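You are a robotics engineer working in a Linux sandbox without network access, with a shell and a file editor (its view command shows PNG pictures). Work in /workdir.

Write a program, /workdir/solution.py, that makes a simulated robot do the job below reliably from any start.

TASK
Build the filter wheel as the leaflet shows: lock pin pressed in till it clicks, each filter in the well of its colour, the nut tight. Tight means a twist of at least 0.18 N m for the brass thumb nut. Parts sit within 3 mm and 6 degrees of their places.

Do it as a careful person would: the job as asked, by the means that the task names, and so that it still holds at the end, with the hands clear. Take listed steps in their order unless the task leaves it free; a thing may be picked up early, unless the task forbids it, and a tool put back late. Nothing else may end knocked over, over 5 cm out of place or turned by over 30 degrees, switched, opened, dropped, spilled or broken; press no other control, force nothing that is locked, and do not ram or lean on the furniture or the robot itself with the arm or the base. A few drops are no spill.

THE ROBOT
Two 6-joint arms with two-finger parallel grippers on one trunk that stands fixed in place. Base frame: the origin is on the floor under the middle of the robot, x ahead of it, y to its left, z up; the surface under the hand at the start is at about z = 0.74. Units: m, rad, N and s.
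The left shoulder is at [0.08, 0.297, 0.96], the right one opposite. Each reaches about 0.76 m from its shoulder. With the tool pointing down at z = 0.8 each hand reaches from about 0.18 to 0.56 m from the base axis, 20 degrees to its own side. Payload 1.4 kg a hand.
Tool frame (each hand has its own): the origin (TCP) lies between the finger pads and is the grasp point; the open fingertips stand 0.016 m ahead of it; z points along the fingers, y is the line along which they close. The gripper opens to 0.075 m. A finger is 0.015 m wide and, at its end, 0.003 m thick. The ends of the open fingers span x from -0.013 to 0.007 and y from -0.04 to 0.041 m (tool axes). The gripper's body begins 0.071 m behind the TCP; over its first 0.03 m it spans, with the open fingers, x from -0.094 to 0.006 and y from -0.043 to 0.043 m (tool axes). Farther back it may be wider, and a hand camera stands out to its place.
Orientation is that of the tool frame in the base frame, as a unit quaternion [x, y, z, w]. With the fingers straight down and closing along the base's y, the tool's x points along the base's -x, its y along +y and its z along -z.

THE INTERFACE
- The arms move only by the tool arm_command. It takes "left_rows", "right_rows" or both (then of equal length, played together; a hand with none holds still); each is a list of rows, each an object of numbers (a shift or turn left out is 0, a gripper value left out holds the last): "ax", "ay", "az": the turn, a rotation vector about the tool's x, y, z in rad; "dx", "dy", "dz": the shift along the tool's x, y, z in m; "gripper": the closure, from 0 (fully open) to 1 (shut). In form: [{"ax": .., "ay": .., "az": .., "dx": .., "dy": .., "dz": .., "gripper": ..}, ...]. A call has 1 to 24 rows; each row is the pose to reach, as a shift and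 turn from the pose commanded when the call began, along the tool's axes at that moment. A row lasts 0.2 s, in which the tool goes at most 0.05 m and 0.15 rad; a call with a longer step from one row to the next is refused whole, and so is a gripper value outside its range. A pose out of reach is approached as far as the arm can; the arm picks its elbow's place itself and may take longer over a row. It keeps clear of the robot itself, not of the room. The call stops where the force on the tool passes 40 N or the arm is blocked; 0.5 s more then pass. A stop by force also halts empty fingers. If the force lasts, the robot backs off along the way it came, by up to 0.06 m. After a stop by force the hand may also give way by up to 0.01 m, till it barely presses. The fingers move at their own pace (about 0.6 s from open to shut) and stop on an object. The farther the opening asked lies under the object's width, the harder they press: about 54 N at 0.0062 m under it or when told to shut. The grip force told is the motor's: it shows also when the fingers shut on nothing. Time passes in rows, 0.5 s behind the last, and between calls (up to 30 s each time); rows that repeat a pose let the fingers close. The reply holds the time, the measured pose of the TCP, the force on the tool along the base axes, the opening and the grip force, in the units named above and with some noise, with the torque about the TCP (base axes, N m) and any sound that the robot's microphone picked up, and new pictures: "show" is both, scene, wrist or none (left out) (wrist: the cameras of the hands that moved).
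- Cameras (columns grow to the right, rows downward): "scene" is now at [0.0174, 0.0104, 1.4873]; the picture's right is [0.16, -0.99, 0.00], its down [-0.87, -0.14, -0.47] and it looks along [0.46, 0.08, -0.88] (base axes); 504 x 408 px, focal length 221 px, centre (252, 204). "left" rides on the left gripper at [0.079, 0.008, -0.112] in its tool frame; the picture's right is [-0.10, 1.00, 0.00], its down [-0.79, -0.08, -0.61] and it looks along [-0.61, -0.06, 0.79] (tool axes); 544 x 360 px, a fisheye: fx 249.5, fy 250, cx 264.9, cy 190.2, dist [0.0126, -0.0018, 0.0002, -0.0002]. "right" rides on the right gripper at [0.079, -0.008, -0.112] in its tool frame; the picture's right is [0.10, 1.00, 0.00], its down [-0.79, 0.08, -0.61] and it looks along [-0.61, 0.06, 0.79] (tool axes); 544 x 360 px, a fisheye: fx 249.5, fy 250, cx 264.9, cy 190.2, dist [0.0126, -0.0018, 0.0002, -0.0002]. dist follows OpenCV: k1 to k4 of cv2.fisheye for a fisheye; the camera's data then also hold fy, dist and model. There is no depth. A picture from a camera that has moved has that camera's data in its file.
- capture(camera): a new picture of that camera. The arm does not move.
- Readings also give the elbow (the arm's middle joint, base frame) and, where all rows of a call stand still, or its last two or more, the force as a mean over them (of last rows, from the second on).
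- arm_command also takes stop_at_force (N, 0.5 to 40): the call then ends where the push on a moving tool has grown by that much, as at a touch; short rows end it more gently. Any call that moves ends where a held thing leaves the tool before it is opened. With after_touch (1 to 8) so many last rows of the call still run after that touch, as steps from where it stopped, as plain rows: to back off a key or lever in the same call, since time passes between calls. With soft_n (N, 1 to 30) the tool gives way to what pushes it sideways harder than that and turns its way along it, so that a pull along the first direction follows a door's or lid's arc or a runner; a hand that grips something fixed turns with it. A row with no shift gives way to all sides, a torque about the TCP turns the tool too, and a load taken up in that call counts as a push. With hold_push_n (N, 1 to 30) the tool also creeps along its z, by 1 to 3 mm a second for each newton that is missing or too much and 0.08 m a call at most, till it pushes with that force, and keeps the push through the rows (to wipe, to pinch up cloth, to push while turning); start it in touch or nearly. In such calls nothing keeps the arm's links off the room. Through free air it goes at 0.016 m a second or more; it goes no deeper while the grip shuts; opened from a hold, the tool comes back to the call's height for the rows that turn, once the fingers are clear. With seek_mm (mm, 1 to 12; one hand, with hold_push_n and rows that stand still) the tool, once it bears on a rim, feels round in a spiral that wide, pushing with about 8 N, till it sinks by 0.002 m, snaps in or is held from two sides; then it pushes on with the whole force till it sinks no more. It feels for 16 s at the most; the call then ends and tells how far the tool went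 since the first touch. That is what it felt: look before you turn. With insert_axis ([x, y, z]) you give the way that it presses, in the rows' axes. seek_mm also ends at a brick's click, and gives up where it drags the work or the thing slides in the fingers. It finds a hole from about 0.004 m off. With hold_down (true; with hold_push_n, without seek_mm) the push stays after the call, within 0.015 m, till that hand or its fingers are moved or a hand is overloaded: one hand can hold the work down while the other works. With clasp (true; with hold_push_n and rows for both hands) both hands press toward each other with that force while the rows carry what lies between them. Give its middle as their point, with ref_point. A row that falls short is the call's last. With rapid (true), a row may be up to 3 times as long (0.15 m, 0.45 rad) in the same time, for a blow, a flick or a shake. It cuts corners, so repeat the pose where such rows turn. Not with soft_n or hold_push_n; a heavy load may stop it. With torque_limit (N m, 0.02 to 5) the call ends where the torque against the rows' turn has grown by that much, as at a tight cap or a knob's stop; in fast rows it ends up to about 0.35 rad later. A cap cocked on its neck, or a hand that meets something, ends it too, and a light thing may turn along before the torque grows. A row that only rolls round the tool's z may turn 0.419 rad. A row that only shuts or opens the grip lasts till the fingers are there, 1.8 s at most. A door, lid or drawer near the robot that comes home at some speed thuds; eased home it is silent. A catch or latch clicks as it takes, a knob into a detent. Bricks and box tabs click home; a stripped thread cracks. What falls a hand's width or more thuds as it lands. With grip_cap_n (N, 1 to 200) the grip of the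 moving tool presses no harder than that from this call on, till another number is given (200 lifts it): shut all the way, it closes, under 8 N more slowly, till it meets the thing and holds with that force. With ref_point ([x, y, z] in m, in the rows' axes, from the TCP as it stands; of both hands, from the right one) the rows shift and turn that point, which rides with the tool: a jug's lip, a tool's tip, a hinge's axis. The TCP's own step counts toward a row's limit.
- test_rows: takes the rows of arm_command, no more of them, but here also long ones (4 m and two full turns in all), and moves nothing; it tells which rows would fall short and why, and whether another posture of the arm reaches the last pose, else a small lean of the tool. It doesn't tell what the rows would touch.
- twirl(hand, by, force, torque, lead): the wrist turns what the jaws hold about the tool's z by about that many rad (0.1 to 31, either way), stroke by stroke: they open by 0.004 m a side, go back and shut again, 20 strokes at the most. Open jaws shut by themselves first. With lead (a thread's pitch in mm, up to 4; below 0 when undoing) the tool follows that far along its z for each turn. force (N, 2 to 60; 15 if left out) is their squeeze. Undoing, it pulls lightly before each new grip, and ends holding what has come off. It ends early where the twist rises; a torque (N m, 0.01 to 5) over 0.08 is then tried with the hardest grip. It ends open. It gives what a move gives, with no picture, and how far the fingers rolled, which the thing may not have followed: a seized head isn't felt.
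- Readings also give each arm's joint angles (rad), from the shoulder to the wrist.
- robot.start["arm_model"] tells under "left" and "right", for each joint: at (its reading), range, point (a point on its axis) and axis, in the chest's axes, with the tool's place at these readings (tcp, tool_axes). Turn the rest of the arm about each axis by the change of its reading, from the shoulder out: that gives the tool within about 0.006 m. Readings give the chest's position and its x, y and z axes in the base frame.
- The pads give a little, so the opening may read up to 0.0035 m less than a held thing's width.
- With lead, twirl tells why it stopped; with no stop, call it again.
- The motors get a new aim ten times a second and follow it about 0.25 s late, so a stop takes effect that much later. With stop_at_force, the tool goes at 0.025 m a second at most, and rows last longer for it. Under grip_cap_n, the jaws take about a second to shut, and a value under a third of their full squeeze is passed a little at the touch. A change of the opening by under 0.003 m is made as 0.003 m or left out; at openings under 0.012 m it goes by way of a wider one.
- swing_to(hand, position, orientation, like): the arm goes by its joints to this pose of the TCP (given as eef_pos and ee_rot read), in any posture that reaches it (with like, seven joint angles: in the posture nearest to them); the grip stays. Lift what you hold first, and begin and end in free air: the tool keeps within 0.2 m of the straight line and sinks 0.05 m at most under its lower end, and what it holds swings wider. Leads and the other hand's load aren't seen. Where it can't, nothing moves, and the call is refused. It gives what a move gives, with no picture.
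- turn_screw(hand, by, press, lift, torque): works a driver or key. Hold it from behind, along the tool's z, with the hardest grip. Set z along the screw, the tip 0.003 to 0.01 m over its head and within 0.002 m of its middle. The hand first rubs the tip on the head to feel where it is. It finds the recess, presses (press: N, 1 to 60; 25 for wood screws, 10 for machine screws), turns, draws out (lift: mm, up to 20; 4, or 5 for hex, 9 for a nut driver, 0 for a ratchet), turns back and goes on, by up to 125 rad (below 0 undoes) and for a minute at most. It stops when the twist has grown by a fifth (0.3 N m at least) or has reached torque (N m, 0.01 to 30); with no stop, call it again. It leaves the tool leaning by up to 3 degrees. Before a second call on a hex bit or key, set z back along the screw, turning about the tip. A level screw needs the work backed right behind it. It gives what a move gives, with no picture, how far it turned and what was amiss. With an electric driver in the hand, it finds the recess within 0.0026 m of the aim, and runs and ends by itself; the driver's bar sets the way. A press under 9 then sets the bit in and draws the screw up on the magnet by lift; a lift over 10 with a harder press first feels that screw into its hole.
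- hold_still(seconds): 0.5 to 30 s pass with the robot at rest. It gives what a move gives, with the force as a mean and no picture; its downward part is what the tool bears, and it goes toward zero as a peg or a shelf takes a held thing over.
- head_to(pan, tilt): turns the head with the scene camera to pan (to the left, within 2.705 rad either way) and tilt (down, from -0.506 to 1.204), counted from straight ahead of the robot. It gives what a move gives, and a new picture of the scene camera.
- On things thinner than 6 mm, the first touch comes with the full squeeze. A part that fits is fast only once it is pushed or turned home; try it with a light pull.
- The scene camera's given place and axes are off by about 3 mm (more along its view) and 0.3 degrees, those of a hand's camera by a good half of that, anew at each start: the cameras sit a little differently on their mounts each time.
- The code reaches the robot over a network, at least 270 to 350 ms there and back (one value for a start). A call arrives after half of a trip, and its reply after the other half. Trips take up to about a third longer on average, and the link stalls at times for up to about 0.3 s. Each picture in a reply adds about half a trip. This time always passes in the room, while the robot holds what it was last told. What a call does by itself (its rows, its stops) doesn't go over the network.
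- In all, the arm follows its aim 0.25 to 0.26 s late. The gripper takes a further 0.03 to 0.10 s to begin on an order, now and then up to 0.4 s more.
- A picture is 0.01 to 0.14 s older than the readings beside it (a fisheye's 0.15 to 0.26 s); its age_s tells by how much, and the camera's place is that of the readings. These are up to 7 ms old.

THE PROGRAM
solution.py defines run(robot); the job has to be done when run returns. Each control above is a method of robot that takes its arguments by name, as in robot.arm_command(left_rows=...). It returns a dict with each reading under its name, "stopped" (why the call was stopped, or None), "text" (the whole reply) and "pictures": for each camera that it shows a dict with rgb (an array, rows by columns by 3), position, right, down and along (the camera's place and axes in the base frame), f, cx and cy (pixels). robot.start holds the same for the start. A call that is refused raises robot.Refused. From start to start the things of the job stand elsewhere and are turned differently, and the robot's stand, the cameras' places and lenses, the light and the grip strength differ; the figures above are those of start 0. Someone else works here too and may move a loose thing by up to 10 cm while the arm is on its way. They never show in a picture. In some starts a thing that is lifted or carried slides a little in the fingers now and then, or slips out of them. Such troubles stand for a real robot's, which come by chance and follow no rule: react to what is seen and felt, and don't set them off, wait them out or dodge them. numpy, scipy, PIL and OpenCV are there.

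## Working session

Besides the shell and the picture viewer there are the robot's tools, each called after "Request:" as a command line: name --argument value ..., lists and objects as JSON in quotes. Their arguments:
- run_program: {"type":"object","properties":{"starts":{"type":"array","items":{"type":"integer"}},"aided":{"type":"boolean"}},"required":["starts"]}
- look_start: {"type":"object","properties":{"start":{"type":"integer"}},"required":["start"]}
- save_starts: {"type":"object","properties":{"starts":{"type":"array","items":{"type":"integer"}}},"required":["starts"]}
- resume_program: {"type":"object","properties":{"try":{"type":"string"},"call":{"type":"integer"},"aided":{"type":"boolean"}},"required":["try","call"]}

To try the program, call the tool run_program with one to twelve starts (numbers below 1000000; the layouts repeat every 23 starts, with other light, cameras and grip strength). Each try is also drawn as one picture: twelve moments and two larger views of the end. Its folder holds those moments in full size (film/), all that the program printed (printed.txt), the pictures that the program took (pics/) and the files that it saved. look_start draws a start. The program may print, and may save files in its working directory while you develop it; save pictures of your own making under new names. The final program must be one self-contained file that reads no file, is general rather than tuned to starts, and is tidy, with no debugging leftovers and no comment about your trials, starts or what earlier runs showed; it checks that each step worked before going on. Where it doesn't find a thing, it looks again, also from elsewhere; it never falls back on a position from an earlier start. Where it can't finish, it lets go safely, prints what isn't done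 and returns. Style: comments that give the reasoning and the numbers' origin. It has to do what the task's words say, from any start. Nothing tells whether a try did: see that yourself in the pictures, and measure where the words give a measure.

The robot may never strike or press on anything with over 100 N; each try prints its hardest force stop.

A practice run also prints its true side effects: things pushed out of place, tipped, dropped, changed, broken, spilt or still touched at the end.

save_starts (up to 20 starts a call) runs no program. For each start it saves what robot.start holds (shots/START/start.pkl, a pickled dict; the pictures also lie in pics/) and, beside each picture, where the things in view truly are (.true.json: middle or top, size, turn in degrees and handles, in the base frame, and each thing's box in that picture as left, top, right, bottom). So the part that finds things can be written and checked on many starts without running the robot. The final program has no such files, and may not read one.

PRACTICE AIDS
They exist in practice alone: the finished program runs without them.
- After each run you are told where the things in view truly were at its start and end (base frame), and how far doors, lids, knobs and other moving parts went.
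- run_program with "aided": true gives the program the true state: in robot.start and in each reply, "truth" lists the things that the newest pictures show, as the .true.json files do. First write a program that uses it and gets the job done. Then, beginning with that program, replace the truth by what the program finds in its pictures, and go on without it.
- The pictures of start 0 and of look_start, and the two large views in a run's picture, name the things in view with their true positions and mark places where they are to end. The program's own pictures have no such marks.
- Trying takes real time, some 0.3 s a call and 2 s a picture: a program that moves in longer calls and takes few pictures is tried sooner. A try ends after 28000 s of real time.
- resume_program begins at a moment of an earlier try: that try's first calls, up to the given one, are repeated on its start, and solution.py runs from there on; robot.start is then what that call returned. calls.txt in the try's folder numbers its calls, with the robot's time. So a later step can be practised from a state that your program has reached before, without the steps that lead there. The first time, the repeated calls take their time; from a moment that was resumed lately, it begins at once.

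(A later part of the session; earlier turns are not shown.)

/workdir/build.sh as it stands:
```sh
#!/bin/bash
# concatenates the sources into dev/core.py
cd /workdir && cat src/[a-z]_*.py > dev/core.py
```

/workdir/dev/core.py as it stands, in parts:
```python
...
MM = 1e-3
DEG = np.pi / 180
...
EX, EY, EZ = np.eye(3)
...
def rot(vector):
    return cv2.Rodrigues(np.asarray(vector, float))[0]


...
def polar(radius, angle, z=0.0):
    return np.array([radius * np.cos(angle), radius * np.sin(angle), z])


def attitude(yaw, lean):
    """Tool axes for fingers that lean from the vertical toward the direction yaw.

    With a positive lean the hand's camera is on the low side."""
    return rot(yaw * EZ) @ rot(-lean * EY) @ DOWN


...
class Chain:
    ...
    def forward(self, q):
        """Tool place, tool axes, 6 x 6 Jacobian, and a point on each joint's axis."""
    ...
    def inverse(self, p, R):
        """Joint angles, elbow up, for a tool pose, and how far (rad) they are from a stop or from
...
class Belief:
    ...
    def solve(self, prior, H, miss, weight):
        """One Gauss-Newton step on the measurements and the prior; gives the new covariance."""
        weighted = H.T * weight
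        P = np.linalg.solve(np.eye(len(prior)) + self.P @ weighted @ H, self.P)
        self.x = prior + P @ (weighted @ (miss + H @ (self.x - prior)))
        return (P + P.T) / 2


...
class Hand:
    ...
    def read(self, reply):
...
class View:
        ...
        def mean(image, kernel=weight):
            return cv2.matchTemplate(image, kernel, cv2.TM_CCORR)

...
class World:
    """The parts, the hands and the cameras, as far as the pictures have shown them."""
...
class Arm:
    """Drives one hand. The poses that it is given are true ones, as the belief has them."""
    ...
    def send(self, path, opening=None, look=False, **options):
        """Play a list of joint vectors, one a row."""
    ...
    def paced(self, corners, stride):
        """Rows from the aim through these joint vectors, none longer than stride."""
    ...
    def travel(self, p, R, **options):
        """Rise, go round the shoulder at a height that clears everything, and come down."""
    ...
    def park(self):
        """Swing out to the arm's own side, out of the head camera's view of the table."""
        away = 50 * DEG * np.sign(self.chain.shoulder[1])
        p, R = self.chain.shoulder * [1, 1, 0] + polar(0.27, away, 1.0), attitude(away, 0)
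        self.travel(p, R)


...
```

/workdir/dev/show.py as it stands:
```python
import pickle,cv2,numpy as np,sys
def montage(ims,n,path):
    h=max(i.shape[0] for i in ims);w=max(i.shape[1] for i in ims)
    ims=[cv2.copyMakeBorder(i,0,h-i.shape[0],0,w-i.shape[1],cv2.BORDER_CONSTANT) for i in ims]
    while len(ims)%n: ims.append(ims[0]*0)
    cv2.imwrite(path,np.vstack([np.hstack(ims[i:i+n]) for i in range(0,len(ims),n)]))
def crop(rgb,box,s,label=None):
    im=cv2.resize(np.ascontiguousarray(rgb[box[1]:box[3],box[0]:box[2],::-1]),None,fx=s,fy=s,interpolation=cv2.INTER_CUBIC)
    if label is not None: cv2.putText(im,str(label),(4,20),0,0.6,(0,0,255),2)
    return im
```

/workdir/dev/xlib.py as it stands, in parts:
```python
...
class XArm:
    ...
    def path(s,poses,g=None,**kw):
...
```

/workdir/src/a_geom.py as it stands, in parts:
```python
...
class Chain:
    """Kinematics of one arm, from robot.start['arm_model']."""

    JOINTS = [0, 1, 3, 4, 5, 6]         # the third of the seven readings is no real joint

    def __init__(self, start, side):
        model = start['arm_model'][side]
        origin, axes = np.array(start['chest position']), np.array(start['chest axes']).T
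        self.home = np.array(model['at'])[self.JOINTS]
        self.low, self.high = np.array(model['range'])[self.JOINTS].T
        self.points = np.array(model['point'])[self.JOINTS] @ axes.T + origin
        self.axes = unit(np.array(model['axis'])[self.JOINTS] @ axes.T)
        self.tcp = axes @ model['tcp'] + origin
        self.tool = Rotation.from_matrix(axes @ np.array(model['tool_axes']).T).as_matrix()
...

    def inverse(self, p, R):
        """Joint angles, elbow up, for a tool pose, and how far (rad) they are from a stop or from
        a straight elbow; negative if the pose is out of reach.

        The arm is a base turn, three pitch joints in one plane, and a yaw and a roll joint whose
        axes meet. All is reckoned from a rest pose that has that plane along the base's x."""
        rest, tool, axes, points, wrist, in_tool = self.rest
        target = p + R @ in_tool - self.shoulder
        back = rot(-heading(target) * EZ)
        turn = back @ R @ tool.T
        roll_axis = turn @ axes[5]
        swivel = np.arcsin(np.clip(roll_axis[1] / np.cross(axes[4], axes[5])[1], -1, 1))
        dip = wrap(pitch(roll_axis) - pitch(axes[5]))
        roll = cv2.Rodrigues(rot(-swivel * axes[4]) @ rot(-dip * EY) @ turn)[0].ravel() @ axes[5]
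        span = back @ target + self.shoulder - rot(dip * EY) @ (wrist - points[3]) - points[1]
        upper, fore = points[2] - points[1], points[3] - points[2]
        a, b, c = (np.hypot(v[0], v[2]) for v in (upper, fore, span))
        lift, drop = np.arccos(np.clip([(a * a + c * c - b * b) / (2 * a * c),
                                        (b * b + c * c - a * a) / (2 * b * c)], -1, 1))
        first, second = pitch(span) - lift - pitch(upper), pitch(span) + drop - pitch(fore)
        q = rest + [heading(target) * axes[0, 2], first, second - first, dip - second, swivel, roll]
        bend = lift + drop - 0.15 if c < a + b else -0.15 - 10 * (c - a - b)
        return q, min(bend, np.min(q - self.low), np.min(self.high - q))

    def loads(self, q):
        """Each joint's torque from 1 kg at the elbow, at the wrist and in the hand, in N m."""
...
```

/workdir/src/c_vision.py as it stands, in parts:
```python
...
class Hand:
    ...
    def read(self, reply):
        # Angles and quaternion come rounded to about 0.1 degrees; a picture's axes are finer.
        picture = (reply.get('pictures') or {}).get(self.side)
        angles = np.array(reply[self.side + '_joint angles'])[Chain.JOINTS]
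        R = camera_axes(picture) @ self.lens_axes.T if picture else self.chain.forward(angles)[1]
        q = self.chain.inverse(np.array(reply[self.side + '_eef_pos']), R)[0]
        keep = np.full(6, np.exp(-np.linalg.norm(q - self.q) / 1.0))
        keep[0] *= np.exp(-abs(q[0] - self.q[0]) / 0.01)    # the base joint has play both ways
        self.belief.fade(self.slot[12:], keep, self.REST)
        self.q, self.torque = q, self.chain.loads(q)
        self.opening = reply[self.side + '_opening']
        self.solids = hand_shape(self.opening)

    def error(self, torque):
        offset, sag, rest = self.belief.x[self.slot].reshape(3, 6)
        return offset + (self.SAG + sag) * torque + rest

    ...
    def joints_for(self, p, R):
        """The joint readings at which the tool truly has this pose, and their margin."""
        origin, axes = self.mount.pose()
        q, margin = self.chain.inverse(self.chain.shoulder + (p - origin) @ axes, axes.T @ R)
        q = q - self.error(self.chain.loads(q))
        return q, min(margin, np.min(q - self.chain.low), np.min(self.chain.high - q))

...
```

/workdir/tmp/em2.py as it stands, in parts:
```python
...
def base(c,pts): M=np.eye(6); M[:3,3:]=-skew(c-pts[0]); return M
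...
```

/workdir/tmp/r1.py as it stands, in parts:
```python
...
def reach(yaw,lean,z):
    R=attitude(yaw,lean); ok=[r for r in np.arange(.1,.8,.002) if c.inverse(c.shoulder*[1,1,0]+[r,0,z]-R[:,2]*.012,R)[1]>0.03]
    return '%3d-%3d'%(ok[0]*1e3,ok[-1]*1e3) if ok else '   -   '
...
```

```bash
cd /workdir && cat > solution.py <<'EOF'
import sys; sys.path.insert(0,'/workdir/dev')
from dv import *
D=np.array([4,12,12,8,5,5])*1e-3*[1,1,-1,1,1,1]
def run(robot):
    W=World(robot.start); arms=[Arm(robot,W,k) for k in('left','right')]; rng=np.random.default_rng(int(robot.start['left_eef_pos'][0]*1e4)); out=[]
    for a in arms: a.park()
    for a in arms:
        c=a.chain
        for lean,r in((0,.36),(0,.45),(20,.42),(20,.53),(40,.45),(40,.6)):
            az=rng.uniform(-.4,.1)*np.sign(c.shoulder[1]); R=attitude(az+rng.uniform(-.5,.5),lean*DEG); p=c.shoulder*[1,1,0]+polar(r,az,.89)
            Q=lambda up,d=0: c.inverse(p+up*MM*EZ+d,R)[0]
            def rec(tag,up=0): e=(c.forward(a.hand.q)[0]-p-up*MM*EZ)@rot(az*EZ)*1e3; out.append((tag,lean,e,(a.aim-a.hand.q)*1e3)); return c.forward(a.hand.q)[0]-p-up*MM*EZ
            def arrive():
                d=polar(.05,rng.uniform(0,6.3)); a.send(a.paced([Q(50,d),Q(50),Q(20)],.03))
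            def dith(amp,n,mask=1): return [D*mask*amp*(-1)**k*(1-k/n) for k in range(n)]+[0*D]
            a.travel(p+.05*EZ,R)
            arrive(); a.send([Q(u) for u in(15,10,5,0)]); e=rec('A plain')
            a.send([Q(u,-e*[1,1,0]) for u in(8,16,20,20,15,10,5,0)]); e2=rec('B again')
            arrive(); a.send([Q(u) for u in np.arange(18,-1,-2)]); e=rec('A slow')
            J=c.forward(a.hand.q)[2]; dq=np.zeros(6); dq[3:5]=np.linalg.solve(J[:2,3:5],-e[:2]); base=a.aim.copy(); base[3:5]=a.hand.q[3:5]+dq[3:5]
            a.send([base+d for d in dith(2,10,np.array([0,0,0,1,1,0]))]); rec('D wrist')
            arrive(); a.send([Q(u)+D*(-1)**k for k,u in enumerate(np.arange(18,-1,-2))]+[Q(0)]); rec('C dither1')
            arrive(); a.send([Q(u)+1.6*D*(-1)**k for k,u in enumerate(np.arange(18,-1,-2))]+[Q(0)]); rec('C dither1.6')
            arrive(); a.send([Q(u)+d for u,d in zip(np.r_[15,10,5,np.zeros(10)],dith(2,12))]); e=rec('E decay')
            a.send([Q(-u) for u in(2,4,6)]); rec('F E+6',-6)
            arrive(); ff=np.sign(Q(0)-Q(20))*np.abs(D)*.6; a.send([Q(u)+ff for u in(15,10,5,0)]); rec('H feedfwd')
            arrive(); a.send([Q(u) for u in(10,0)]); rec('A fast')
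        a.park()
    pickle.dump(out,open('out.pkl','wb'))
EOF
cat > tmp/s.py <<'EOF'
import sys,glob; sys.path.insert(0,'dev')
from dv import *
O=[]
for f in sorted(glob.glob(f'runs/{sys.argv[1]}*/out.pkl')):
    o=pickle.load(open(f,'rb')); O+=o; print(f,np.abs(np.array([x[3] for x in o if x[0]==o[0][0]])).mean(0))
for tag in dict.fromkeys(x[0] for x in O):
    E=np.array([x[2] for x in O if x[0]==tag]); r=np.hypot(E[:,0],E[:,1])
    print(tag.ljust(12),'mean',E.mean(0),'std',E.std(0),'lat med %.2f p90 %.2f max %.2f'%(np.median(r),np.percentile(r,90),r.max()),'<1.3: %.2f'%np.mean(r<1.3))
EOF
```

```text
(no output)
```

Request:
run_program --starts '[1,2,3,4]'

```text
start 1: the program crashed; ended at 97 s after 45 calls; force stops 0; side effects: none; picture: runs/013_start1/film.png
truly, at the start (base frame, m): filter viewer lamp middle [0.438, 0.213, 0.792], turned -95.0 degrees; opal diffuser middle [0.27, 0.183, 0.746], turned -63.0 degrees; brass collar middle [0.309, 0.366, 0.747], turned -36.0 degrees; filter turret middle [0.483, 0.491, 0.757], turned 67.0 degrees; red filter cell middle [0.595, 0.216, 0.748], turned 74.0 degrees; orange filter cell middle [0.551, -0.207, 0.748], turned -45.0 degrees; yellow filter cell middle [0.451, -0.075, 0.748], turned 27.0 degrees; green filter cell middle [0.431, -0.193, 0.748], turned -157.0 degrees; blue filter cell middle [0.285, -0.097, 0.748], turned 112.0 degrees; purple filter cell middle [0.558, 0.018, 0.748], turned -178.0 degrees; keeper ring middle [0.363, 0.014, 0.747], turned -66.0 degrees; thick washer middle [0.264, -0.02, 0.745], turned -53.0 degrees; brass thumb nut middle [0.352, -0.115, 0.747], turned 110.0 degrees; lock pin middle [0.287, 0.434, 0.747], turned 34.0 degrees; pin holder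 middle [0.325, 0.525, 0.75], turned -90.0 degrees
truly, at the end (base frame, m): filter viewer lamp middle [0.438, 0.213, 0.792], turned -95.0 degrees; opal diffuser middle [0.27, 0.183, 0.746], turned -63.0 degrees; brass collar middle [0.309, 0.366, 0.747], turned -36.0 degrees; filter turret middle [0.483, 0.491, 0.757], turned 67.0 degrees; red filter cell middle [0.595, 0.216, 0.748], turned 74.0 degrees; orange filter cell middle [0.551, -0.207, 0.748], turned -45.0 degrees; yellow filter cell middle [0.451, -0.075, 0.748], turned 27.0 degrees; green filter cell middle [0.431, -0.193, 0.748], turned -157.0 degrees; blue filter cell middle [0.285, -0.097, 0.748], turned 112.0 degrees; purple filter cell middle [0.558, 0.018, 0.748], turned -178.0 degrees; keeper ring middle [0.363, 0.014, 0.747], turned -66.0 degrees; thick washer middle [0.264, -0.02, 0.745], turned -53.0 degrees; brass thumb nut middle [0.352, -0.115, 0.747], turned 110.0 degrees; lock pin middle [0.287, 0.434, 0.747], turned 34.0 degrees; leaflet middle [0.745, 0.184, 0.873], turned -92.0 degrees; pin holder middle [0.325, 0.525, 0.75], turned -90.0 degrees
Traceback (most recent call last):
  File "solution.py", line 21, in run
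    a.send([base+d for d in dith(2,10,np.array([0,0,0,1,1,0]))]); rec('D wrist')
    ~~~~~~^^^^^^^^^^^^^^^^^^^^^^^^^^^^^^^^^^^^^^^^^^^^^^^^^^^^^^
  File "/workdir/dev/core.py", line 944, in send
    reply = self.take(self.robot.arm_command(**{self.side + '_rows': rows}, **show, **options))
                      ~~~~~~~~~~~~~~~~~~~~~~^^^^^^^^^^^^^^^^^^^^^^^^^^^^^^^^^^^^^^^^^^^^^^^^^^
Refused: row 1 steps farther than a row can; nothing moved

start 2: the program crashed; ended at 88 s after 42 calls; force stops 0; side effects: none; picture: runs/013_start2/film.png
truly, at the start (base frame, m): filter viewer lamp middle [0.469, 0.117, 0.792], turned 169.0 degrees; opal diffuser middle [0.354, 0.337, 0.746], turned 56.0 degrees; brass collar middle [0.464, 0.552, 0.747], turned -87.0 degrees; filter turret middle [0.53, 0.427, 0.757], turned 15.0 degrees; red filter cell middle [0.415, -0.052, 0.748], turned -152.0 degrees; orange filter cell middle [0.476, -0.035, 0.748], turned -92.0 degrees; yellow filter cell middle [0.568, -0.081, 0.748], turned -156.0 degrees; green filter cell middle [0.387, -0.133, 0.748], turned 177.0 degrees; blue filter cell middle [0.461, -0.112, 0.748], turned 121.0 degrees; purple filter cell middle [0.676, -0.091, 0.748], turned -174.0 degrees; keeper ring middle [0.521, -0.343, 0.747], turned 155.0 degrees; thick washer middle [0.353, -0.21, 0.745], turned 20.0 degrees; brass thumb nut middle [0.48, -0.251, 0.747], turned 30.0 degrees; lock pin middle [0.339, 0.266, 0.747], turned -160.0 degrees; pin holder middle [0.375, 0.475, 0.75], turned -90.0 degrees
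truly, at the end (base frame, m): filter viewer lamp middle [0.469, 0.117, 0.792], turned 169.0 degrees; opal diffuser middle [0.354, 0.337, 0.746], turned 56.0 degrees; brass collar middle [0.464, 0.552, 0.747], turned -87.0 degrees; filter turret middle [0.53, 0.427, 0.757], turned 15.0 degrees; red filter cell middle [0.415, -0.052, 0.748], turned -152.0 degrees; orange filter cell middle [0.476, -0.035, 0.748], turned -92.0 degrees; yellow filter cell middle [0.568, -0.081, 0.748], turned -156.0 degrees; green filter cell middle [0.387, -0.133, 0.748], turned 177.0 degrees; blue filter cell middle [0.461, -0.112, 0.748], turned 121.0 degrees; purple filter cell middle [0.676, -0.091, 0.748], turned -174.0 degrees; keeper ring middle [0.521, -0.343, 0.747], turned 155.0 degrees; thick washer middle [0.353, -0.21, 0.745], turned 20.0 degrees; brass thumb nut middle [0.48, -0.251, 0.747], turned 30.0 degrees; lock pin middle [0.339, 0.266, 0.747], turned -160.0 degrees; pin holder middle [0.375, 0.475, 0.75], turned -90.0 degrees
Traceback (most recent call last):
  File "solution.py", line 18, in run
    a.send([Q(u,-e*[1,1,0]) for u in(8,16,20,20,15,10,5,0)]); e2=rec('B again')
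    ~~~~~~^^^^^^^^^^^^^^^^^^^^^^^^^^^^^^^^^^^^^^^^^^^^^^^^^^
  File "/workdir/dev/core.py", line 944, in send
    reply = self.take(self.robot.arm_command(**{self.side + '_rows': rows}, **show, **options))
                      ~~~~~~~~~~~~~~~~~~~~~~^^^^^^^^^^^^^^^^^^^^^^^^^^^^^^^^^^^^^^^^^^^^^^^^^^
Refused: row 1 steps farther than a row can; nothing moved

start 3: the program crashed; ended at 91 s after 42 calls; force stops 0; side effects: none; picture: runs/013_start3/film.png
truly, at the start (base frame, m): filter viewer lamp middle [0.529, 0.069, 0.792], turned -84.0 degrees; opal diffuser middle [0.463, 0.498, 0.746], turned -121.0 degrees; brass collar middle [0.421, 0.294, 0.747], turned 22.0 degrees; filter turret middle [0.581, 0.322, 0.757], turned 103.0 degrees; red filter cell middle [0.41, -0.203, 0.748], turned -71.0 degrees; orange filter cell middle [0.567, -0.267, 0.748], turned 70.0 degrees; yellow filter cell middle [0.396, -0.015, 0.748], turned 12.0 degrees; green filter cell middle [0.467, -0.371, 0.748], turned -11.0 degrees; blue filter cell middle [0.682, -0.007, 0.748], turned 61.0 degrees; purple filter cell middle [0.533, -0.177, 0.748], turned 178.0 degrees; keeper ring middle [0.448, -0.105, 0.747], turned -89.0 degrees; thick washer middle [0.757, -0.159, 0.745], turned -62.0 degrees; brass thumb nut middle [0.675, -0.098, 0.747], turned -96.0 degrees; lock pin middle [0.384, 0.157, 0.747], turned -121.0 degrees
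truly, at the end (base frame, m): filter viewer lamp middle [0.529, 0.069, 0.792], turned -84.0 degrees; opal diffuser middle [0.463, 0.498, 0.746], turned -121.0 degrees; brass collar middle [0.421, 0.294, 0.747], turned 22.0 degrees; filter turret middle [0.581, 0.322, 0.757], turned 103.0 degrees; red filter cell middle [0.41, -0.203, 0.748], turned -71.0 degrees; orange filter cell middle [0.567, -0.267, 0.748], turned 70.0 degrees; yellow filter cell middle [0.396, -0.015, 0.748], turned 12.0 degrees; green filter cell middle [0.467, -0.371, 0.748], turned -11.0 degrees; blue filter cell middle [0.682, -0.007, 0.748], turned 61.0 degrees; purple filter cell middle [0.533, -0.177, 0.748], turned 178.0 degrees; keeper ring middle [0.448, -0.105, 0.747], turned -89.0 degrees; thick washer middle [0.757, -0.159, 0.745], turned -62.0 degrees; brass thumb nut middle [0.675, -0.098, 0.747], turned -96.0 degrees; lock pin middle [0.384, 0.157, 0.747], turned -121.0 degrees; pin holder middle [0.425, 0.425, 0.75], turned -90.0 degrees; leaflet middle [0.837, 0.141, 0.873], turned -87.0 degrees
Traceback (most recent call last):
  File "solution.py", line 18, in run
    a.send([Q(u,-e*[1,1,0]) for u in(8,16,20,20,15,10,5,0)]); e2=rec('B again')
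    ~~~~~~^^^^^^^^^^^^^^^^^^^^^^^^^^^^^^^^^^^^^^^^^^^^^^^^^^
  File "/workdir/dev/core.py", line 944, in send
    reply = self.take(self.robot.arm_command(**{self.side + '_rows': rows}, **show, **options))
                      ~~~~~~~~~~~~~~~~~~~~~~^^^^^^^^^^^^^^^^^^^^^^^^^^^^^^^^^^^^^^^^^^^^^^^^^^
Refused: row 1 steps farther than a row can; nothing moved

start 4: the program crashed; ended at 91 s after 42 calls; force stops 0; side effects: none; picture: runs/013_start4/film.png
truly, at the start (base frame, m): filter viewer lamp middle [0.532, 0.04, 0.792], turned -91.0 degrees; opal diffuser middle [0.377, 0.229, 0.746], turned -50.0 degrees; brass collar middle [0.358, 0.317, 0.747], turned -96.0 degrees; filter turret middle [0.563, 0.279, 0.757], turned 19.0 degrees; red filter cell middle [0.506, -0.192, 0.748], turned 148.0 degrees; orange filter cell middle [0.476, -0.13, 0.748], turned -72.0 degrees; yellow filter cell middle [0.659, -0.214, 0.748], turned -167.0 degrees; green filter cell middle [0.582, -0.399, 0.748], turned 143.0 degrees; blue filter cell middle [0.394, 0.048, 0.748], turned 108.0 degrees; purple filter cell middle [0.603, -0.098, 0.748], turned 89.0 degrees; keeper ring middle [0.382, -0.146, 0.747], turned 127.0 degrees; thick washer middle [0.697, -0.315, 0.745], turned 81.0 degrees; brass thumb nut middle [0.579, -0.254, 0.747], turned -66.0 degrees; lock pin middle [0.403, 0.447, 0.747], turned 4.0 degrees; pin holder middle [0.425, 0.375, 0.75], turned -90.0 degrees
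truly, at the end (base frame, m): filter viewer lamp middle [0.532, 0.04, 0.792], turned -91.0 degrees; opal diffuser middle [0.377, 0.229, 0.746], turned -50.0 degrees; brass collar middle [0.358, 0.317, 0.747], turned -96.0 degrees; filter turret middle [0.563, 0.279, 0.757], turned 19.0 degrees; red filter cell middle [0.506, -0.192, 0.748], turned 148.0 degrees; orange filter cell middle [0.476, -0.13, 0.748], turned -72.0 degrees; yellow filter cell middle [0.659, -0.214, 0.748], turned -167.0 degrees; green filter cell middle [0.582, -0.399, 0.748], turned 143.0 degrees; blue filter cell middle [0.394, 0.048, 0.748], turned 108.0 degrees; purple filter cell middle [0.603, -0.098, 0.748], turned 89.0 degrees; keeper ring middle [0.382, -0.146, 0.747], turned 127.0 degrees; thick washer middle [0.697, -0.315, 0.745], turned 81.0 degrees; brass thumb nut middle [0.579, -0.254, 0.747], turned -66.0 degrees; lock pin middle [0.403, 0.447, 0.747], turned 4.0 degrees; pin holder middle [0.425, 0.375, 0.75], turned -90.0 degrees
Traceback (most recent call last):
  File "solution.py", line 18, in run
    a.send([Q(u,-e*[1,1,0]) for u in(8,16,20,20,15,10,5,0)]); e2=rec('B again')
    ~~~~~~^^^^^^^^^^^^^^^^^^^^^^^^^^^^^^^^^^^^^^^^^^^^^^^^^^
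  File "/workdir/dev/core.py", line 944, in send
    reply = self.take(self.robot.arm_command(**{self.side + '_rows': rows}, **show, **options))
                      ~~~~~~~~~~~~~~~~~~~~~~^^^^^^^^^^^^^^^^^^^^^^^^^^^^^^^^^^^^^^^^^^^^^^^^^^
Refused: row 1 steps farther than a row can; nothing moved
```

```bash
cd /workdir && python tmp/s.py 013
```

```text
(no output)
```

```bash
cd /workdir && python - <<'EOF'
s=open('solution.py').read()
s=s.replace("def run(robot):\n","def run(robot):\n    robot=Log(robot)\n    try: go(robot)\n    except Exception as e: robot.say(repr(e))\ndef go(robot):\n")
s=s.replace("for lean,r in((0,.36),(0,.45),(20,.42),(20,.53),(40,.45),(40,.6)):","for lean,r in((20,.55),(40,.64)):")
s=s.replace("return c.forward(a.hand.q)[0]-p-up*MM*EZ","robot.say(tag,e,a.aim,a.hand.q); return c.forward(a.hand.q)[0]-p-up*MM*EZ")
s=s.replace("a.send(a.paced([Q(50,d),Q(50),Q(20)],.03))","a.send(a.paced([Q(50,d),Q(50),Q(20)],.03)); robot.say('arr',Q(50,d),a.aim,a.hand.q)")
open('solution.py','w').write(s)
EOF
```

```text
(no output)
```

Request:
run_program --starts '[2]'

```text
start 2: the program ran to its end; ended at 131 s after 60 calls; force stops 3, the hardest at 40 N; side effects: none; picture: runs/014_start2/film.png
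truly, at the start (base frame, m): filter viewer lamp middle [0.469, 0.117, 0.792], turned 169.0 degrees; opal diffuser middle [0.354, 0.337, 0.746], turned 56.0 degrees; brass collar middle [0.464, 0.552, 0.747], turned -87.0 degrees; filter turret middle [0.53, 0.427, 0.757], turned 15.0 degrees; red filter cell middle [0.415, -0.052, 0.748], turned -152.0 degrees; orange filter cell middle [0.476, -0.035, 0.748], turned -92.0 degrees; yellow filter cell middle [0.568, -0.081, 0.748], turned -156.0 degrees; green filter cell middle [0.387, -0.133, 0.748], turned 177.0 degrees; blue filter cell middle [0.461, -0.112, 0.748], turned 121.0 degrees; purple filter cell middle [0.676, -0.091, 0.748], turned -174.0 degrees; keeper ring middle [0.521, -0.343, 0.747], turned 155.0 degrees; thick washer middle [0.353, -0.21, 0.745], turned 20.0 degrees; brass thumb nut middle [0.48, -0.251, 0.747], turned 30.0 degrees; lock pin middle [0.339, 0.266, 0.747], turned -160.0 degrees; pin holder middle [0.375, 0.475, 0.75], turned -90.0 degrees
truly, at the end (base frame, m): filter viewer lamp middle [0.469, 0.117, 0.792], turned 169.0 degrees; opal diffuser middle [0.354, 0.337, 0.746], turned 56.0 degrees; brass collar middle [0.464, 0.552, 0.747], turned -87.0 degrees; filter turret middle [0.53, 0.427, 0.757], turned 15.0 degrees; red filter cell middle [0.415, -0.052, 0.748], turned -152.0 degrees; orange filter cell middle [0.476, -0.035, 0.748], turned -92.0 degrees; yellow filter cell middle [0.568, -0.081, 0.748], turned -156.0 degrees; green filter cell middle [0.387, -0.133, 0.748], turned 177.0 degrees; blue filter cell middle [0.461, -0.112, 0.748], turned 121.0 degrees; purple filter cell middle [0.676, -0.091, 0.748], turned -174.0 degrees; keeper ring middle [0.521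, -0.343, 0.747], turned 155.0 degrees; thick washer middle [0.353, -0.21, 0.745], turned 20.0 degrees; brass thumb nut middle [0.48, -0.251, 0.747], turned 30.0 degrees; lock pin middle [0.339, 0.266, 0.747], turned -160.0 degrees; pin holder middle [0.375, 0.475, 0.75], turned -90.0 degrees; leaflet middle [0.79, 0.204, 0.873], turned -81.0 degrees
```

```bash
cd /workdir && cut -c1-420 runs/014_start2/log.txt | head -24
```

```text
  #1  left=13 t 3.3 F [1.6, 1.2, 1.3] open 0.0752 0.0  
  #2  right=13 t 6.7 F [-0.1, 1.8, -0.5] open 0.0752 0.1  
  #3  left=13 t 10.3 F [2.8, -0.2, 0.8] open 0.0752 0.1  
  #4  left=5 t 12.1 F [0.5, 0.0, 0.1] open 0.0752 0.0  
arr [-0.18  1.15  0.24  1.41  1.67  0.29] [-0.09  1.2   0.24  1.38  1.7   0.38] [-0.09  1.19  0.24  1.39  1.7   0.37]
  #5  left=4 t 13.7 F [0.1, -0.5, -0.4] open 0.0752 0.1  
A plain [-6.51 -0.04  1.07] [-0.09  1.24  0.24  1.34  1.7   0.38] [-0.09  1.23  0.24  1.35  1.7   0.37]
  #6  left=8 t 16.2 F [0.0, -0.1, 0.7] open 0.0752 0.0  
B again [-3.8   0.11  2.  ] [-0.09  1.24  0.24  1.34  1.7   0.38] [-0.09  1.2   0.31  1.31  1.7   0.37]
  #7  left=5 t 18.0 F [0.1, 1.3, 0.2] open 0.0752 0.0  
arr [-0.16  1.17  0.24  1.4   1.68  0.3 ] [-0.09  1.2   0.24  1.38  1.7   0.38] [-0.09  1.19  0.24  1.39  1.7   0.37]
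  #8  left=10 t 20.8 F [2.6, 0.9, -0.6] open 0.0752 0.1  
A slow [-6.05  0.73 -2.  ] [-0.09  1.24  0.24  1.34  1.7   0.38] [-0.09  1.19  0.34  1.3   1.7   0.37]
  #9  left=11 t 23.8 F [2.2, 0.2, -0.8] open 0.0752 0.2  
D wrist [12.16 -1.06  2.8 ] [-0.09  1.24  0.24  1.27  1.69  0.38] [-0.09  1.22  0.26  1.26  1.69  0.38]
  #10  left=5 t 25.7 F [-4.6, -0.4, -1.8] open 0.0752 0.2  
arr [-0.08  0.82  0.82  1.18  1.71  0.38] [-0.09  1.2   0.24  1.38  1.7   0.38] [-0.09  1.12  0.4   1.3   1.7   0.37]
  #11  left=11 t 28.7 F [1.2, -0.3, -0.2] open 0.0752 0.0  
C dither1 [-3.62  0.89  2.7 ] [-0.09  1.24  0.24  1.34  1.7   0.38] [-0.09  1.19  0.32  1.3   1.7   0.37]
  #12  left=5 t 30.6 F [-2.2, 0.0, -0.2] open 0.0752 0.1  
arr [-0.09  0.82  0.82  1.17  1.7   0.37] [-0.09  1.2   0.24  1.38  1.7   0.38] [-0.09  1.13  0.37  1.32  1.7   0.37]
  #13  left=11 t 33.6 F [2.1, 0.4, 0.2] open 0.0752 0.0  
C dither1.6 [-6.13  0.94 -7.3 ] [-0.09  1.24  0.24  1.34  1.7   0.38] [-0.09  1.17  0.4   1.25  1.7   0.37]
  #14  left=5 t 35.4 F [-3.3, -0.3, -0.1] open 0.0752 0.0  
```

```bash
cd /workdir && cut -c1-420 runs/014_start2/log.txt | grep -n -B2 -A3 STOP | head -40; grep -c . runs/014_start2/log.txt; cat runs/013_start2/calls.txt | tail -3
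```

```text
83-  #45  right=10 t 103.5 F [-25.2, -5.0, -6.6] open 0.0752 0.0  
84-A slow [-28.14   0.18 -41.9 ] [ 0.19  1.24  0.24  1.34  1.44 -0.36] [ 0.19  1.21  0.44  1.3   1.44 -0.36]
85:  #46  right=11 t 105.2 F [0.0, -1.1, -0.5] open 0.0752 0.0 STOP stopped in row 4 (right hand): the force on the tool passed its limit at 40 N (the readings are from after the stop); the commanded pose is now the measured one stops so far: 1, the hardest at 40 N | stopped in row 4 (right hand): the force on the tool passed its limit at 40 N (the readings are from after the stop); the commanded pose is now the measure
86-D wrist [ -1.47   0.34 -47.9 ] [ 0.19  1.21  0.47  1.16  1.44 -0.36] [ 0.19  1.21  0.47  1.16  1.44 -0.36]
87-  #47  right=5 t 107.0 F [-22.7, -3.8, -6.9] open 0.0752 0.1  stops so far: 1, the hardest at 40 N
88-arr [ 0.25  1.17  0.24  1.39  1.46 -0.3 ] [ 0.19  1.2   0.24  1.38  1.44 -0.36] [ 0.19  1.21  0.39  1.35  1.45 -0.36]
--
107-  #57  right=2 t 127.2 F [-28.5, -5.3, -8.0] open 0.0752 0.1  stops so far: 1, the hardest at 40 N
108-A fast [-27.74  -2.35 -37.1 ] [ 0.19  1.24  0.24  1.34  1.44 -0.36] [ 0.19  1.19  0.47  1.28  1.44 -0.36]
109:  #58  right=10 t 128.4 F [3.2, 1.4, -1.3] open 0.0752 0.0 STOP stopped in row 2 (right hand): the force on the tool passed its limit at 40 N (the readings are from after the stop); the commanded pose is now the measured one stops so far: 2, the hardest at 40 N | stopped in row 2 (right hand): the force on the tool passed its limit at 40 N (the readings are from after the stop); the commanded pose is now the measured
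110:  #59  right=11 t 130.9 F [5.2, 1.0, 0.9] open 0.0752 0.0 STOP stopped in row 9 (right hand): the force on the tool passed its limit at 40 N (the readings are from after the stop); the commanded pose is now the measured one stops so far: 3, the hardest at 40 N | stopped in row 9 (right hand): the force on the tool passed its limit at 40 N (the readings are from after the stop); the commanded pose is now the measured 
111-arr [0.3  1.23 0.24 0.99 1.75 0.22] [0.26 1.22 0.48 1.09 1.67 0.07] [0.26 1.22 0.48 1.09 1.67 0.07]
112-Refused('row 1 steps farther than a row can; nothing moved')
112
39 84.3 s arm_command
40 86.1 s arm_command
41 87.7 s arm_command
```

```bash
cd /workdir && cut -c1-150 runs/014_start2/log.txt | sed -n '36,50p;74,84p'
```

```text
  #20  left=2 t 46.6 F [-1.1, -0.1, 0.2] open 0.0752 0.0  
A fast [-5.9   0.21  1.9 ] [-0.09  1.24  0.24  1.34  1.7   0.38] [-0.09  1.19  0.32  1.31  1.7   0.37]
  #21  left=6 t 48.6 F [1.5, -0.3, 0.9] open 0.0752 0.0  
  #22  left=4 t 50.3 F [-0.2, 0.6, 0.3] open 0.0752 0.0  
arr [0.03 0.98 0.64 0.82 1.65 0.1 ] [0.1  1.26 0.24 0.96 1.69 0.15] [0.09 1.18 0.38 0.89 1.69 0.14]
  #23  left=4 t 51.9 F [-0.5, 0.7, 0.2] open 0.0752 0.1  
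A plain [-5.68  1.16  1.1 ] [0.1  1.29 0.24 0.92 1.69 0.15] [0.1  1.27 0.28 0.91 1.69 0.14]
  #24  left=8 t 54.4 F [-0.3, -0.3, 0.3] open 0.0752 0.0  
B again [-5.04  0.61  0.3 ] [0.1  1.3  0.24 0.92 1.7  0.15] [0.1  1.27 0.29 0.9  1.69 0.15]
  #25  left=5 t 56.2 F [-2.4, 0.1, 0.8] open 0.0752 0.1  
arr [0.18 1.21 0.24 1.01 1.75 0.21] [0.1  1.26 0.24 0.96 1.69 0.15] [0.1  1.25 0.24 0.96 1.7  0.15]
  #26  left=10 t 59.0 F [1.5, -0.5, -0.5] open 0.0752 0.1  
A slow [-7.23  0.44 -8.  ] [0.1  1.29 0.24 0.92 1.69 0.15] [0.1  1.24 0.36 0.86 1.7  0.15]
  #27  left=11 t 62.0 F [0.0, -0.7, -0.2] open 0.0752 0.2  
D wrist [14.72  0.21 11.96] [0.1  1.29 0.24 0.83 1.7  0.15] [0.1  1.29 0.24 0.83 1.7  0.15]
  #40  right=16 t 93.4 F [-3.7, -1.0, -0.7] open 0.0752 0.1  
  #41  right=4 t 95.0 F [-14.8, -1.9, -4.9] open 0.0752 0.0  
arr [ 0.27  1.17  0.24  1.4   1.47 -0.29] [ 0.19  1.2   0.24  1.38  1.44 -0.36] [ 0.19  1.15  0.43  1.28  1.44 -0.36]
  #42  right=4 t 96.6 F [-29.8, -4.6, -8.5] open 0.0752 0.0  
A plain [-28.18   1.01 -38.1 ] [ 0.19  1.24  0.24  1.34  1.44 -0.36] [ 0.19  1.19  0.48  1.28  1.44 -0.36]
  #43  right=8 t 99.0 F [-11.9, -2.1, -3.6] open 0.0752 0.1  
B again [-22.57   0.47 -41.3 ] [ 0.19  1.25  0.24  1.32  1.44 -0.36] [ 0.19  1.24  0.38  1.31  1.44 -0.36]
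  #44  right=4 t 100.7 F [-11.2, -3.3, -3.2] open 0.0752 0.0  
arr [ 0.13  1.17  0.24  1.41  1.42 -0.42] [ 0.19  1.2   0.24  1.38  1.44 -0.36] [ 0.19  1.13  0.41  1.3   1.44 -0.36]
  #45  right=10 t 103.5 F [-25.2, -5.0, -6.6] open 0.0752 0.0  
A slow [-28.14   0.18 -41.9 ] [ 0.19  1.24  0.24  1.34  1.44 -0.36] [ 0.19  1.21  0.44  1.3   1.44 -0.36]
```

```bash
cd /workdir && python - <<'EOF'
s=open('src/a_geom.py').read()
s=s.replace("""        lift, drop = np.arccos(""","""        spare = np.sqrt(a * a + b * b + 2 * a * b * np.cos(self.BEND)) - c
        c += min(spare, 0)
        lift, drop = np.arccos(""")
s=s.replace("""        bend = lift + drop - 0.15 if c < a + b else -0.15 - 10 * (c - a - b)
        return q, min(bend, np.min(q - self.low), np.min(self.high - q))""","""        return q, min(10 * spare, np.min(q - self.low), np.min(self.high - q))""")
s=s.replace("""    def inverse(self, p, R):
        \"\"\"Joint angles, elbow up, for a tool pose, and how far (rad) they are from a stop or from
        a straight elbow; negative if the pose is out of reach.
""","""    def inverse(self, p, R, bend=BEND):
        \"\"\"Joint angles, elbow up, for a tool pose, and their margin: how far they are from a stop
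        in rad, or from the end of the reach in dm; negative if the pose is out of reach.
""").replace("np.cos(self.BEND)","np.cos(bend)")
s=s.replace("""no real joint
""","""no real joint
    BEND = 0.36     # with a straighter elbow its friction would read as the 40 N that stop a call
""")
open('src/a_geom.py','w').write(s)
s=open('src/c_vision.py').read()
s=s.replace("self.chain.inverse(np.array(reply[self.side + '_eef_pos']), R)[0]","self.chain.inverse(np.array(reply[self.side + '_eef_pos']), R, bend=0)[0]")
s=s.replace("""        q, margin = self.chain.inverse(self.chain.shoulder + (p - origin) @ axes, axes.T @ R)
        q = q - self.error(self.chain.loads(q))
        return q, min(margin, np.min(q - self.chain.low), np.min(self.chain.high - q))""","""        q, margin = self.chain.inverse(self.chain.shoulder + (p - origin) @ axes, axes.T @ R)
        q = q - self.error(self.chain.loads(q))
        return q, min(margin, np.min(q - self.chain.low), np.min(self.chain.high - q))""")
open('src/c_vision.py','w').write(s)
s=open('solution.py').read()
s=s.replace("for lean,r in((20,.55),(40,.64)):","for lean,r in((0,.33),(0,.42),(20,.40),(20,.50),(40,.45),(40,.6)):").replace("az,.89)","az,.87)")
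open('solution.py','w').write(s)
EOF
./build.sh
```

```text
(no output)
```

Request:
run_program --starts '[1,2,4]'

```text
start 1: the program ran to its end; ended at 499 s after 220 calls; force stops 0; side effects: none; picture: runs/015_start1/film.png
truly, at the start (base frame, m): filter viewer lamp middle [0.438, 0.213, 0.792], turned -95.0 degrees; opal diffuser middle [0.27, 0.183, 0.746], turned -63.0 degrees; brass collar middle [0.309, 0.366, 0.747], turned -36.0 degrees; filter turret middle [0.483, 0.491, 0.757], turned 67.0 degrees; red filter cell middle [0.595, 0.216, 0.748], turned 74.0 degrees; orange filter cell middle [0.551, -0.207, 0.748], turned -45.0 degrees; yellow filter cell middle [0.451, -0.075, 0.748], turned 27.0 degrees; green filter cell middle [0.431, -0.193, 0.748], turned -157.0 degrees; blue filter cell middle [0.285, -0.097, 0.748], turned 112.0 degrees; purple filter cell middle [0.558, 0.018, 0.748], turned -178.0 degrees; keeper ring middle [0.363, 0.014, 0.747], turned -66.0 degrees; thick washer middle [0.264, -0.02, 0.745], turned -53.0 degrees; brass thumb nut middle [0.352, -0.115, 0.747], turned 110.0 degrees; lock pin middle [0.287, 0.434, 0.747], turned 34.0 degrees; pin holder middle [0.325, 0.525, 0.75], turned -90.0 degrees
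truly, at the end (base frame, m): filter viewer lamp middle [0.438, 0.213, 0.792], turned -95.0 degrees; opal diffuser middle [0.27, 0.183, 0.746], turned -63.0 degrees; brass collar middle [0.309, 0.366, 0.747], turned -36.0 degrees; filter turret middle [0.483, 0.491, 0.757], turned 67.0 degrees; red filter cell middle [0.595, 0.216, 0.748], turned 74.0 degrees; orange filter cell middle [0.551, -0.207, 0.748], turned -45.0 degrees; yellow filter cell middle [0.451, -0.075, 0.748], turned 27.0 degrees; green filter cell middle [0.431, -0.193, 0.748], turned -157.0 degrees; blue filter cell middle [0.285, -0.097, 0.748], turned 112.0 degrees; purple filter cell middle [0.558, 0.018, 0.748], turned -178.0 degrees; keeper ring middle [0.363, 0.014, 0.747], turned -66.0 degrees; thick washer middle [0.264, -0.02, 0.745], turned -53.0 degrees; brass thumb nut middle [0.352, -0.115, 0.747], turned 110.0 degrees; lock pin middle [0.287, 0.434, 0.747], turned 34.0 degrees; pin holder middle [0.325, 0.525, 0.75], turned -90.0 degrees

start 2: the program ran to its end; ended at 492 s after 220 calls; force stops 0; side effects: none; picture: runs/015_start2/film.png
truly, at the start (base frame, m): filter viewer lamp middle [0.469, 0.117, 0.792], turned 169.0 degrees; opal diffuser middle [0.354, 0.337, 0.746], turned 56.0 degrees; brass collar middle [0.464, 0.552, 0.747], turned -87.0 degrees; filter turret middle [0.53, 0.427, 0.757], turned 15.0 degrees; red filter cell middle [0.415, -0.052, 0.748], turned -152.0 degrees; orange filter cell middle [0.476, -0.035, 0.748], turned -92.0 degrees; yellow filter cell middle [0.568, -0.081, 0.748], turned -156.0 degrees; green filter cell middle [0.387, -0.133, 0.748], turned 177.0 degrees; blue filter cell middle [0.461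, -0.112, 0.748], turned 121.0 degrees; purple filter cell middle [0.676, -0.091, 0.748], turned -174.0 degrees; keeper ring middle [0.521, -0.343, 0.747], turned 155.0 degrees; thick washer middle [0.353, -0.21, 0.745], turned 20.0 degrees; brass thumb nut middle [0.48, -0.251, 0.747], turned 30.0 degrees; lock pin middle [0.339, 0.266, 0.747], turned -160.0 degrees; pin holder middle [0.375, 0.475, 0.75], turned -90.0 degrees
truly, at the end (base frame, m): filter viewer lamp middle [0.469, 0.117, 0.792], turned 169.0 degrees; opal diffuser middle [0.354, 0.337, 0.746], turned 56.0 degrees; brass collar middle [0.464, 0.552, 0.747], turned -87.0 degrees; filter turret middle [0.53, 0.427, 0.757], turned 15.0 degrees; red filter cell middle [0.415, -0.052, 0.748], turned -152.0 degrees; orange filter cell middle [0.476, -0.035, 0.748], turned -92.0 degrees; yellow filter cell middle [0.568, -0.081, 0.748], turned -156.0 degrees; green filter cell middle [0.387, -0.133, 0.748], turned 177.0 degrees; blue filter cell middle [0.461, -0.112, 0.748], turned 121.0 degrees; purple filter cell middle [0.676, -0.091, 0.748], turned -174.0 degrees; keeper ring middle [0.521, -0.343, 0.747], turned 155.0 degrees; thick washer middle [0.353, -0.21, 0.745], turned 20.0 degrees; brass thumb nut middle [0.48, -0.251, 0.747], turned 30.0 degrees; lock pin middle [0.339, 0.266, 0.747], turned -160.0 degrees; pin holder middle [0.375, 0.475, 0.75], turned -90.0 degrees

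start 4: the program ran to its end; ended at 505 s after 220 calls; force stops 0; side effects: none; picture: runs/015_start4/film.png
truly, at the start (base frame, m): filter viewer lamp middle [0.532, 0.04, 0.792], turned -91.0 degrees; opal diffuser middle [0.377, 0.229, 0.746], turned -50.0 degrees; brass collar middle [0.358, 0.317, 0.747], turned -96.0 degrees; filter turret middle [0.563, 0.279, 0.757], turned 19.0 degrees; red filter cell middle [0.506, -0.192, 0.748], turned 148.0 degrees; orange filter cell middle [0.476, -0.13, 0.748], turned -72.0 degrees; yellow filter cell middle [0.659, -0.214, 0.748], turned -167.0 degrees; green filter cell middle [0.582, -0.399, 0.748], turned 143.0 degrees; blue filter cell middle [0.394, 0.048, 0.748], turned 108.0 degrees; purple filter cell middle [0.603, -0.098, 0.748], turned 89.0 degrees; keeper ring middle [0.382, -0.146, 0.747], turned 127.0 degrees; thick washer middle [0.697, -0.315, 0.745], turned 81.0 degrees; brass thumb nut middle [0.579, -0.254, 0.747], turned -66.0 degrees; lock pin middle [0.403, 0.447, 0.747], turned 4.0 degrees; pin holder middle [0.425, 0.375, 0.75], turned -90.0 degrees
truly, at the end (base frame, m): filter viewer lamp middle [0.532, 0.04, 0.792], turned -91.0 degrees; opal diffuser middle [0.377, 0.229, 0.746], turned -50.0 degrees; brass collar middle [0.358, 0.317, 0.747], turned -96.0 degrees; filter turret middle [0.563, 0.279, 0.757], turned 19.0 degrees; red filter cell middle [0.506, -0.192, 0.748], turned 148.0 degrees; orange filter cell middle [0.476, -0.13, 0.748], turned -72.0 degrees; yellow filter cell middle [0.659, -0.214, 0.748], turned -167.0 degrees; green filter cell middle [0.582, -0.399, 0.748], turned 143.0 degrees; blue filter cell middle [0.394,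 0.048, 0.748], turned 108.0 degrees; purple filter cell middle [0.603, -0.098, 0.748], turned 89.0 degrees; keeper ring middle [0.382, -0.146, 0.747], turned 127.0 degrees; thick washer middle [0.697, -0.315, 0.745], turned 81.0 degrees; brass thumb nut middle [0.579, -0.254, 0.747], turned -66.0 degrees; lock pin middle [0.403, 0.447, 0.747], turned 4.0 degrees; pin holder middle [0.425, 0.375, 0.75], turned -90.0 degrees
```

```bash
cd /workdir && python tmp/s.py 015
```

```text
runs/015_start1/out.pkl [2.1  6.34 3.54 4.19 3.14 2.36]
runs/015_start2/out.pkl [2.45 5.59 6.31 5.65 3.53 2.88]
runs/015_start4/out.pkl [2.39 6.27 5.22 5.42 3.5  2.71]
A plain      mean [0.46 0.26 2.99] std [0.65 0.81 1.35] lat med 1.01 p90 1.68 max 2.23 <1.3: 0.67
B again      mean [0.13 0.19 2.9 ] std [0.67 0.56 1.09] lat med 0.67 p90 1.34 max 1.97 <1.3: 0.89
A slow       mean [0.56 0.19 2.75] std [0.63 0.93 1.36] lat med 0.96 p90 1.93 max 3.30 <1.3: 0.67
D wrist      mean [-1.63  0.05  0.03] std [1.26 0.88 0.94] lat med 1.88 p90 3.26 max 5.15 <1.3: 0.22
C dither1    mean [-0.09  0.42  1.17] std [0.73 0.53 1.14] lat med 0.85 p90 1.50 max 2.10 <1.3: 0.83
C dither1.6  mean [-0.49  0.33  0.55] std [0.54 0.65 0.7 ] lat med 0.85 p90 1.60 max 1.93 <1.3: 0.81
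E decay      mean [-0.28  0.24 -0.05] std [0.42 0.36 0.75] lat med 0.56 p90 0.98 max 1.51 <1.3: 0.97
F E+6        mean [0.6  0.14 2.61] std [0.75 0.48 1.  ] lat med 0.99 p90 1.58 max 1.93 <1.3: 0.72
H feedfwd    mean [-1.05  0.35 -1.38] std [0.62 0.95 0.92] lat med 1.35 p90 2.18 max 3.15 <1.3: 0.42
A fast       mean [0.67 0.2  3.39] std [0.57 0.94 1.25] lat med 1.04 p90 1.96 max 2.34 <1.3: 0.58
```

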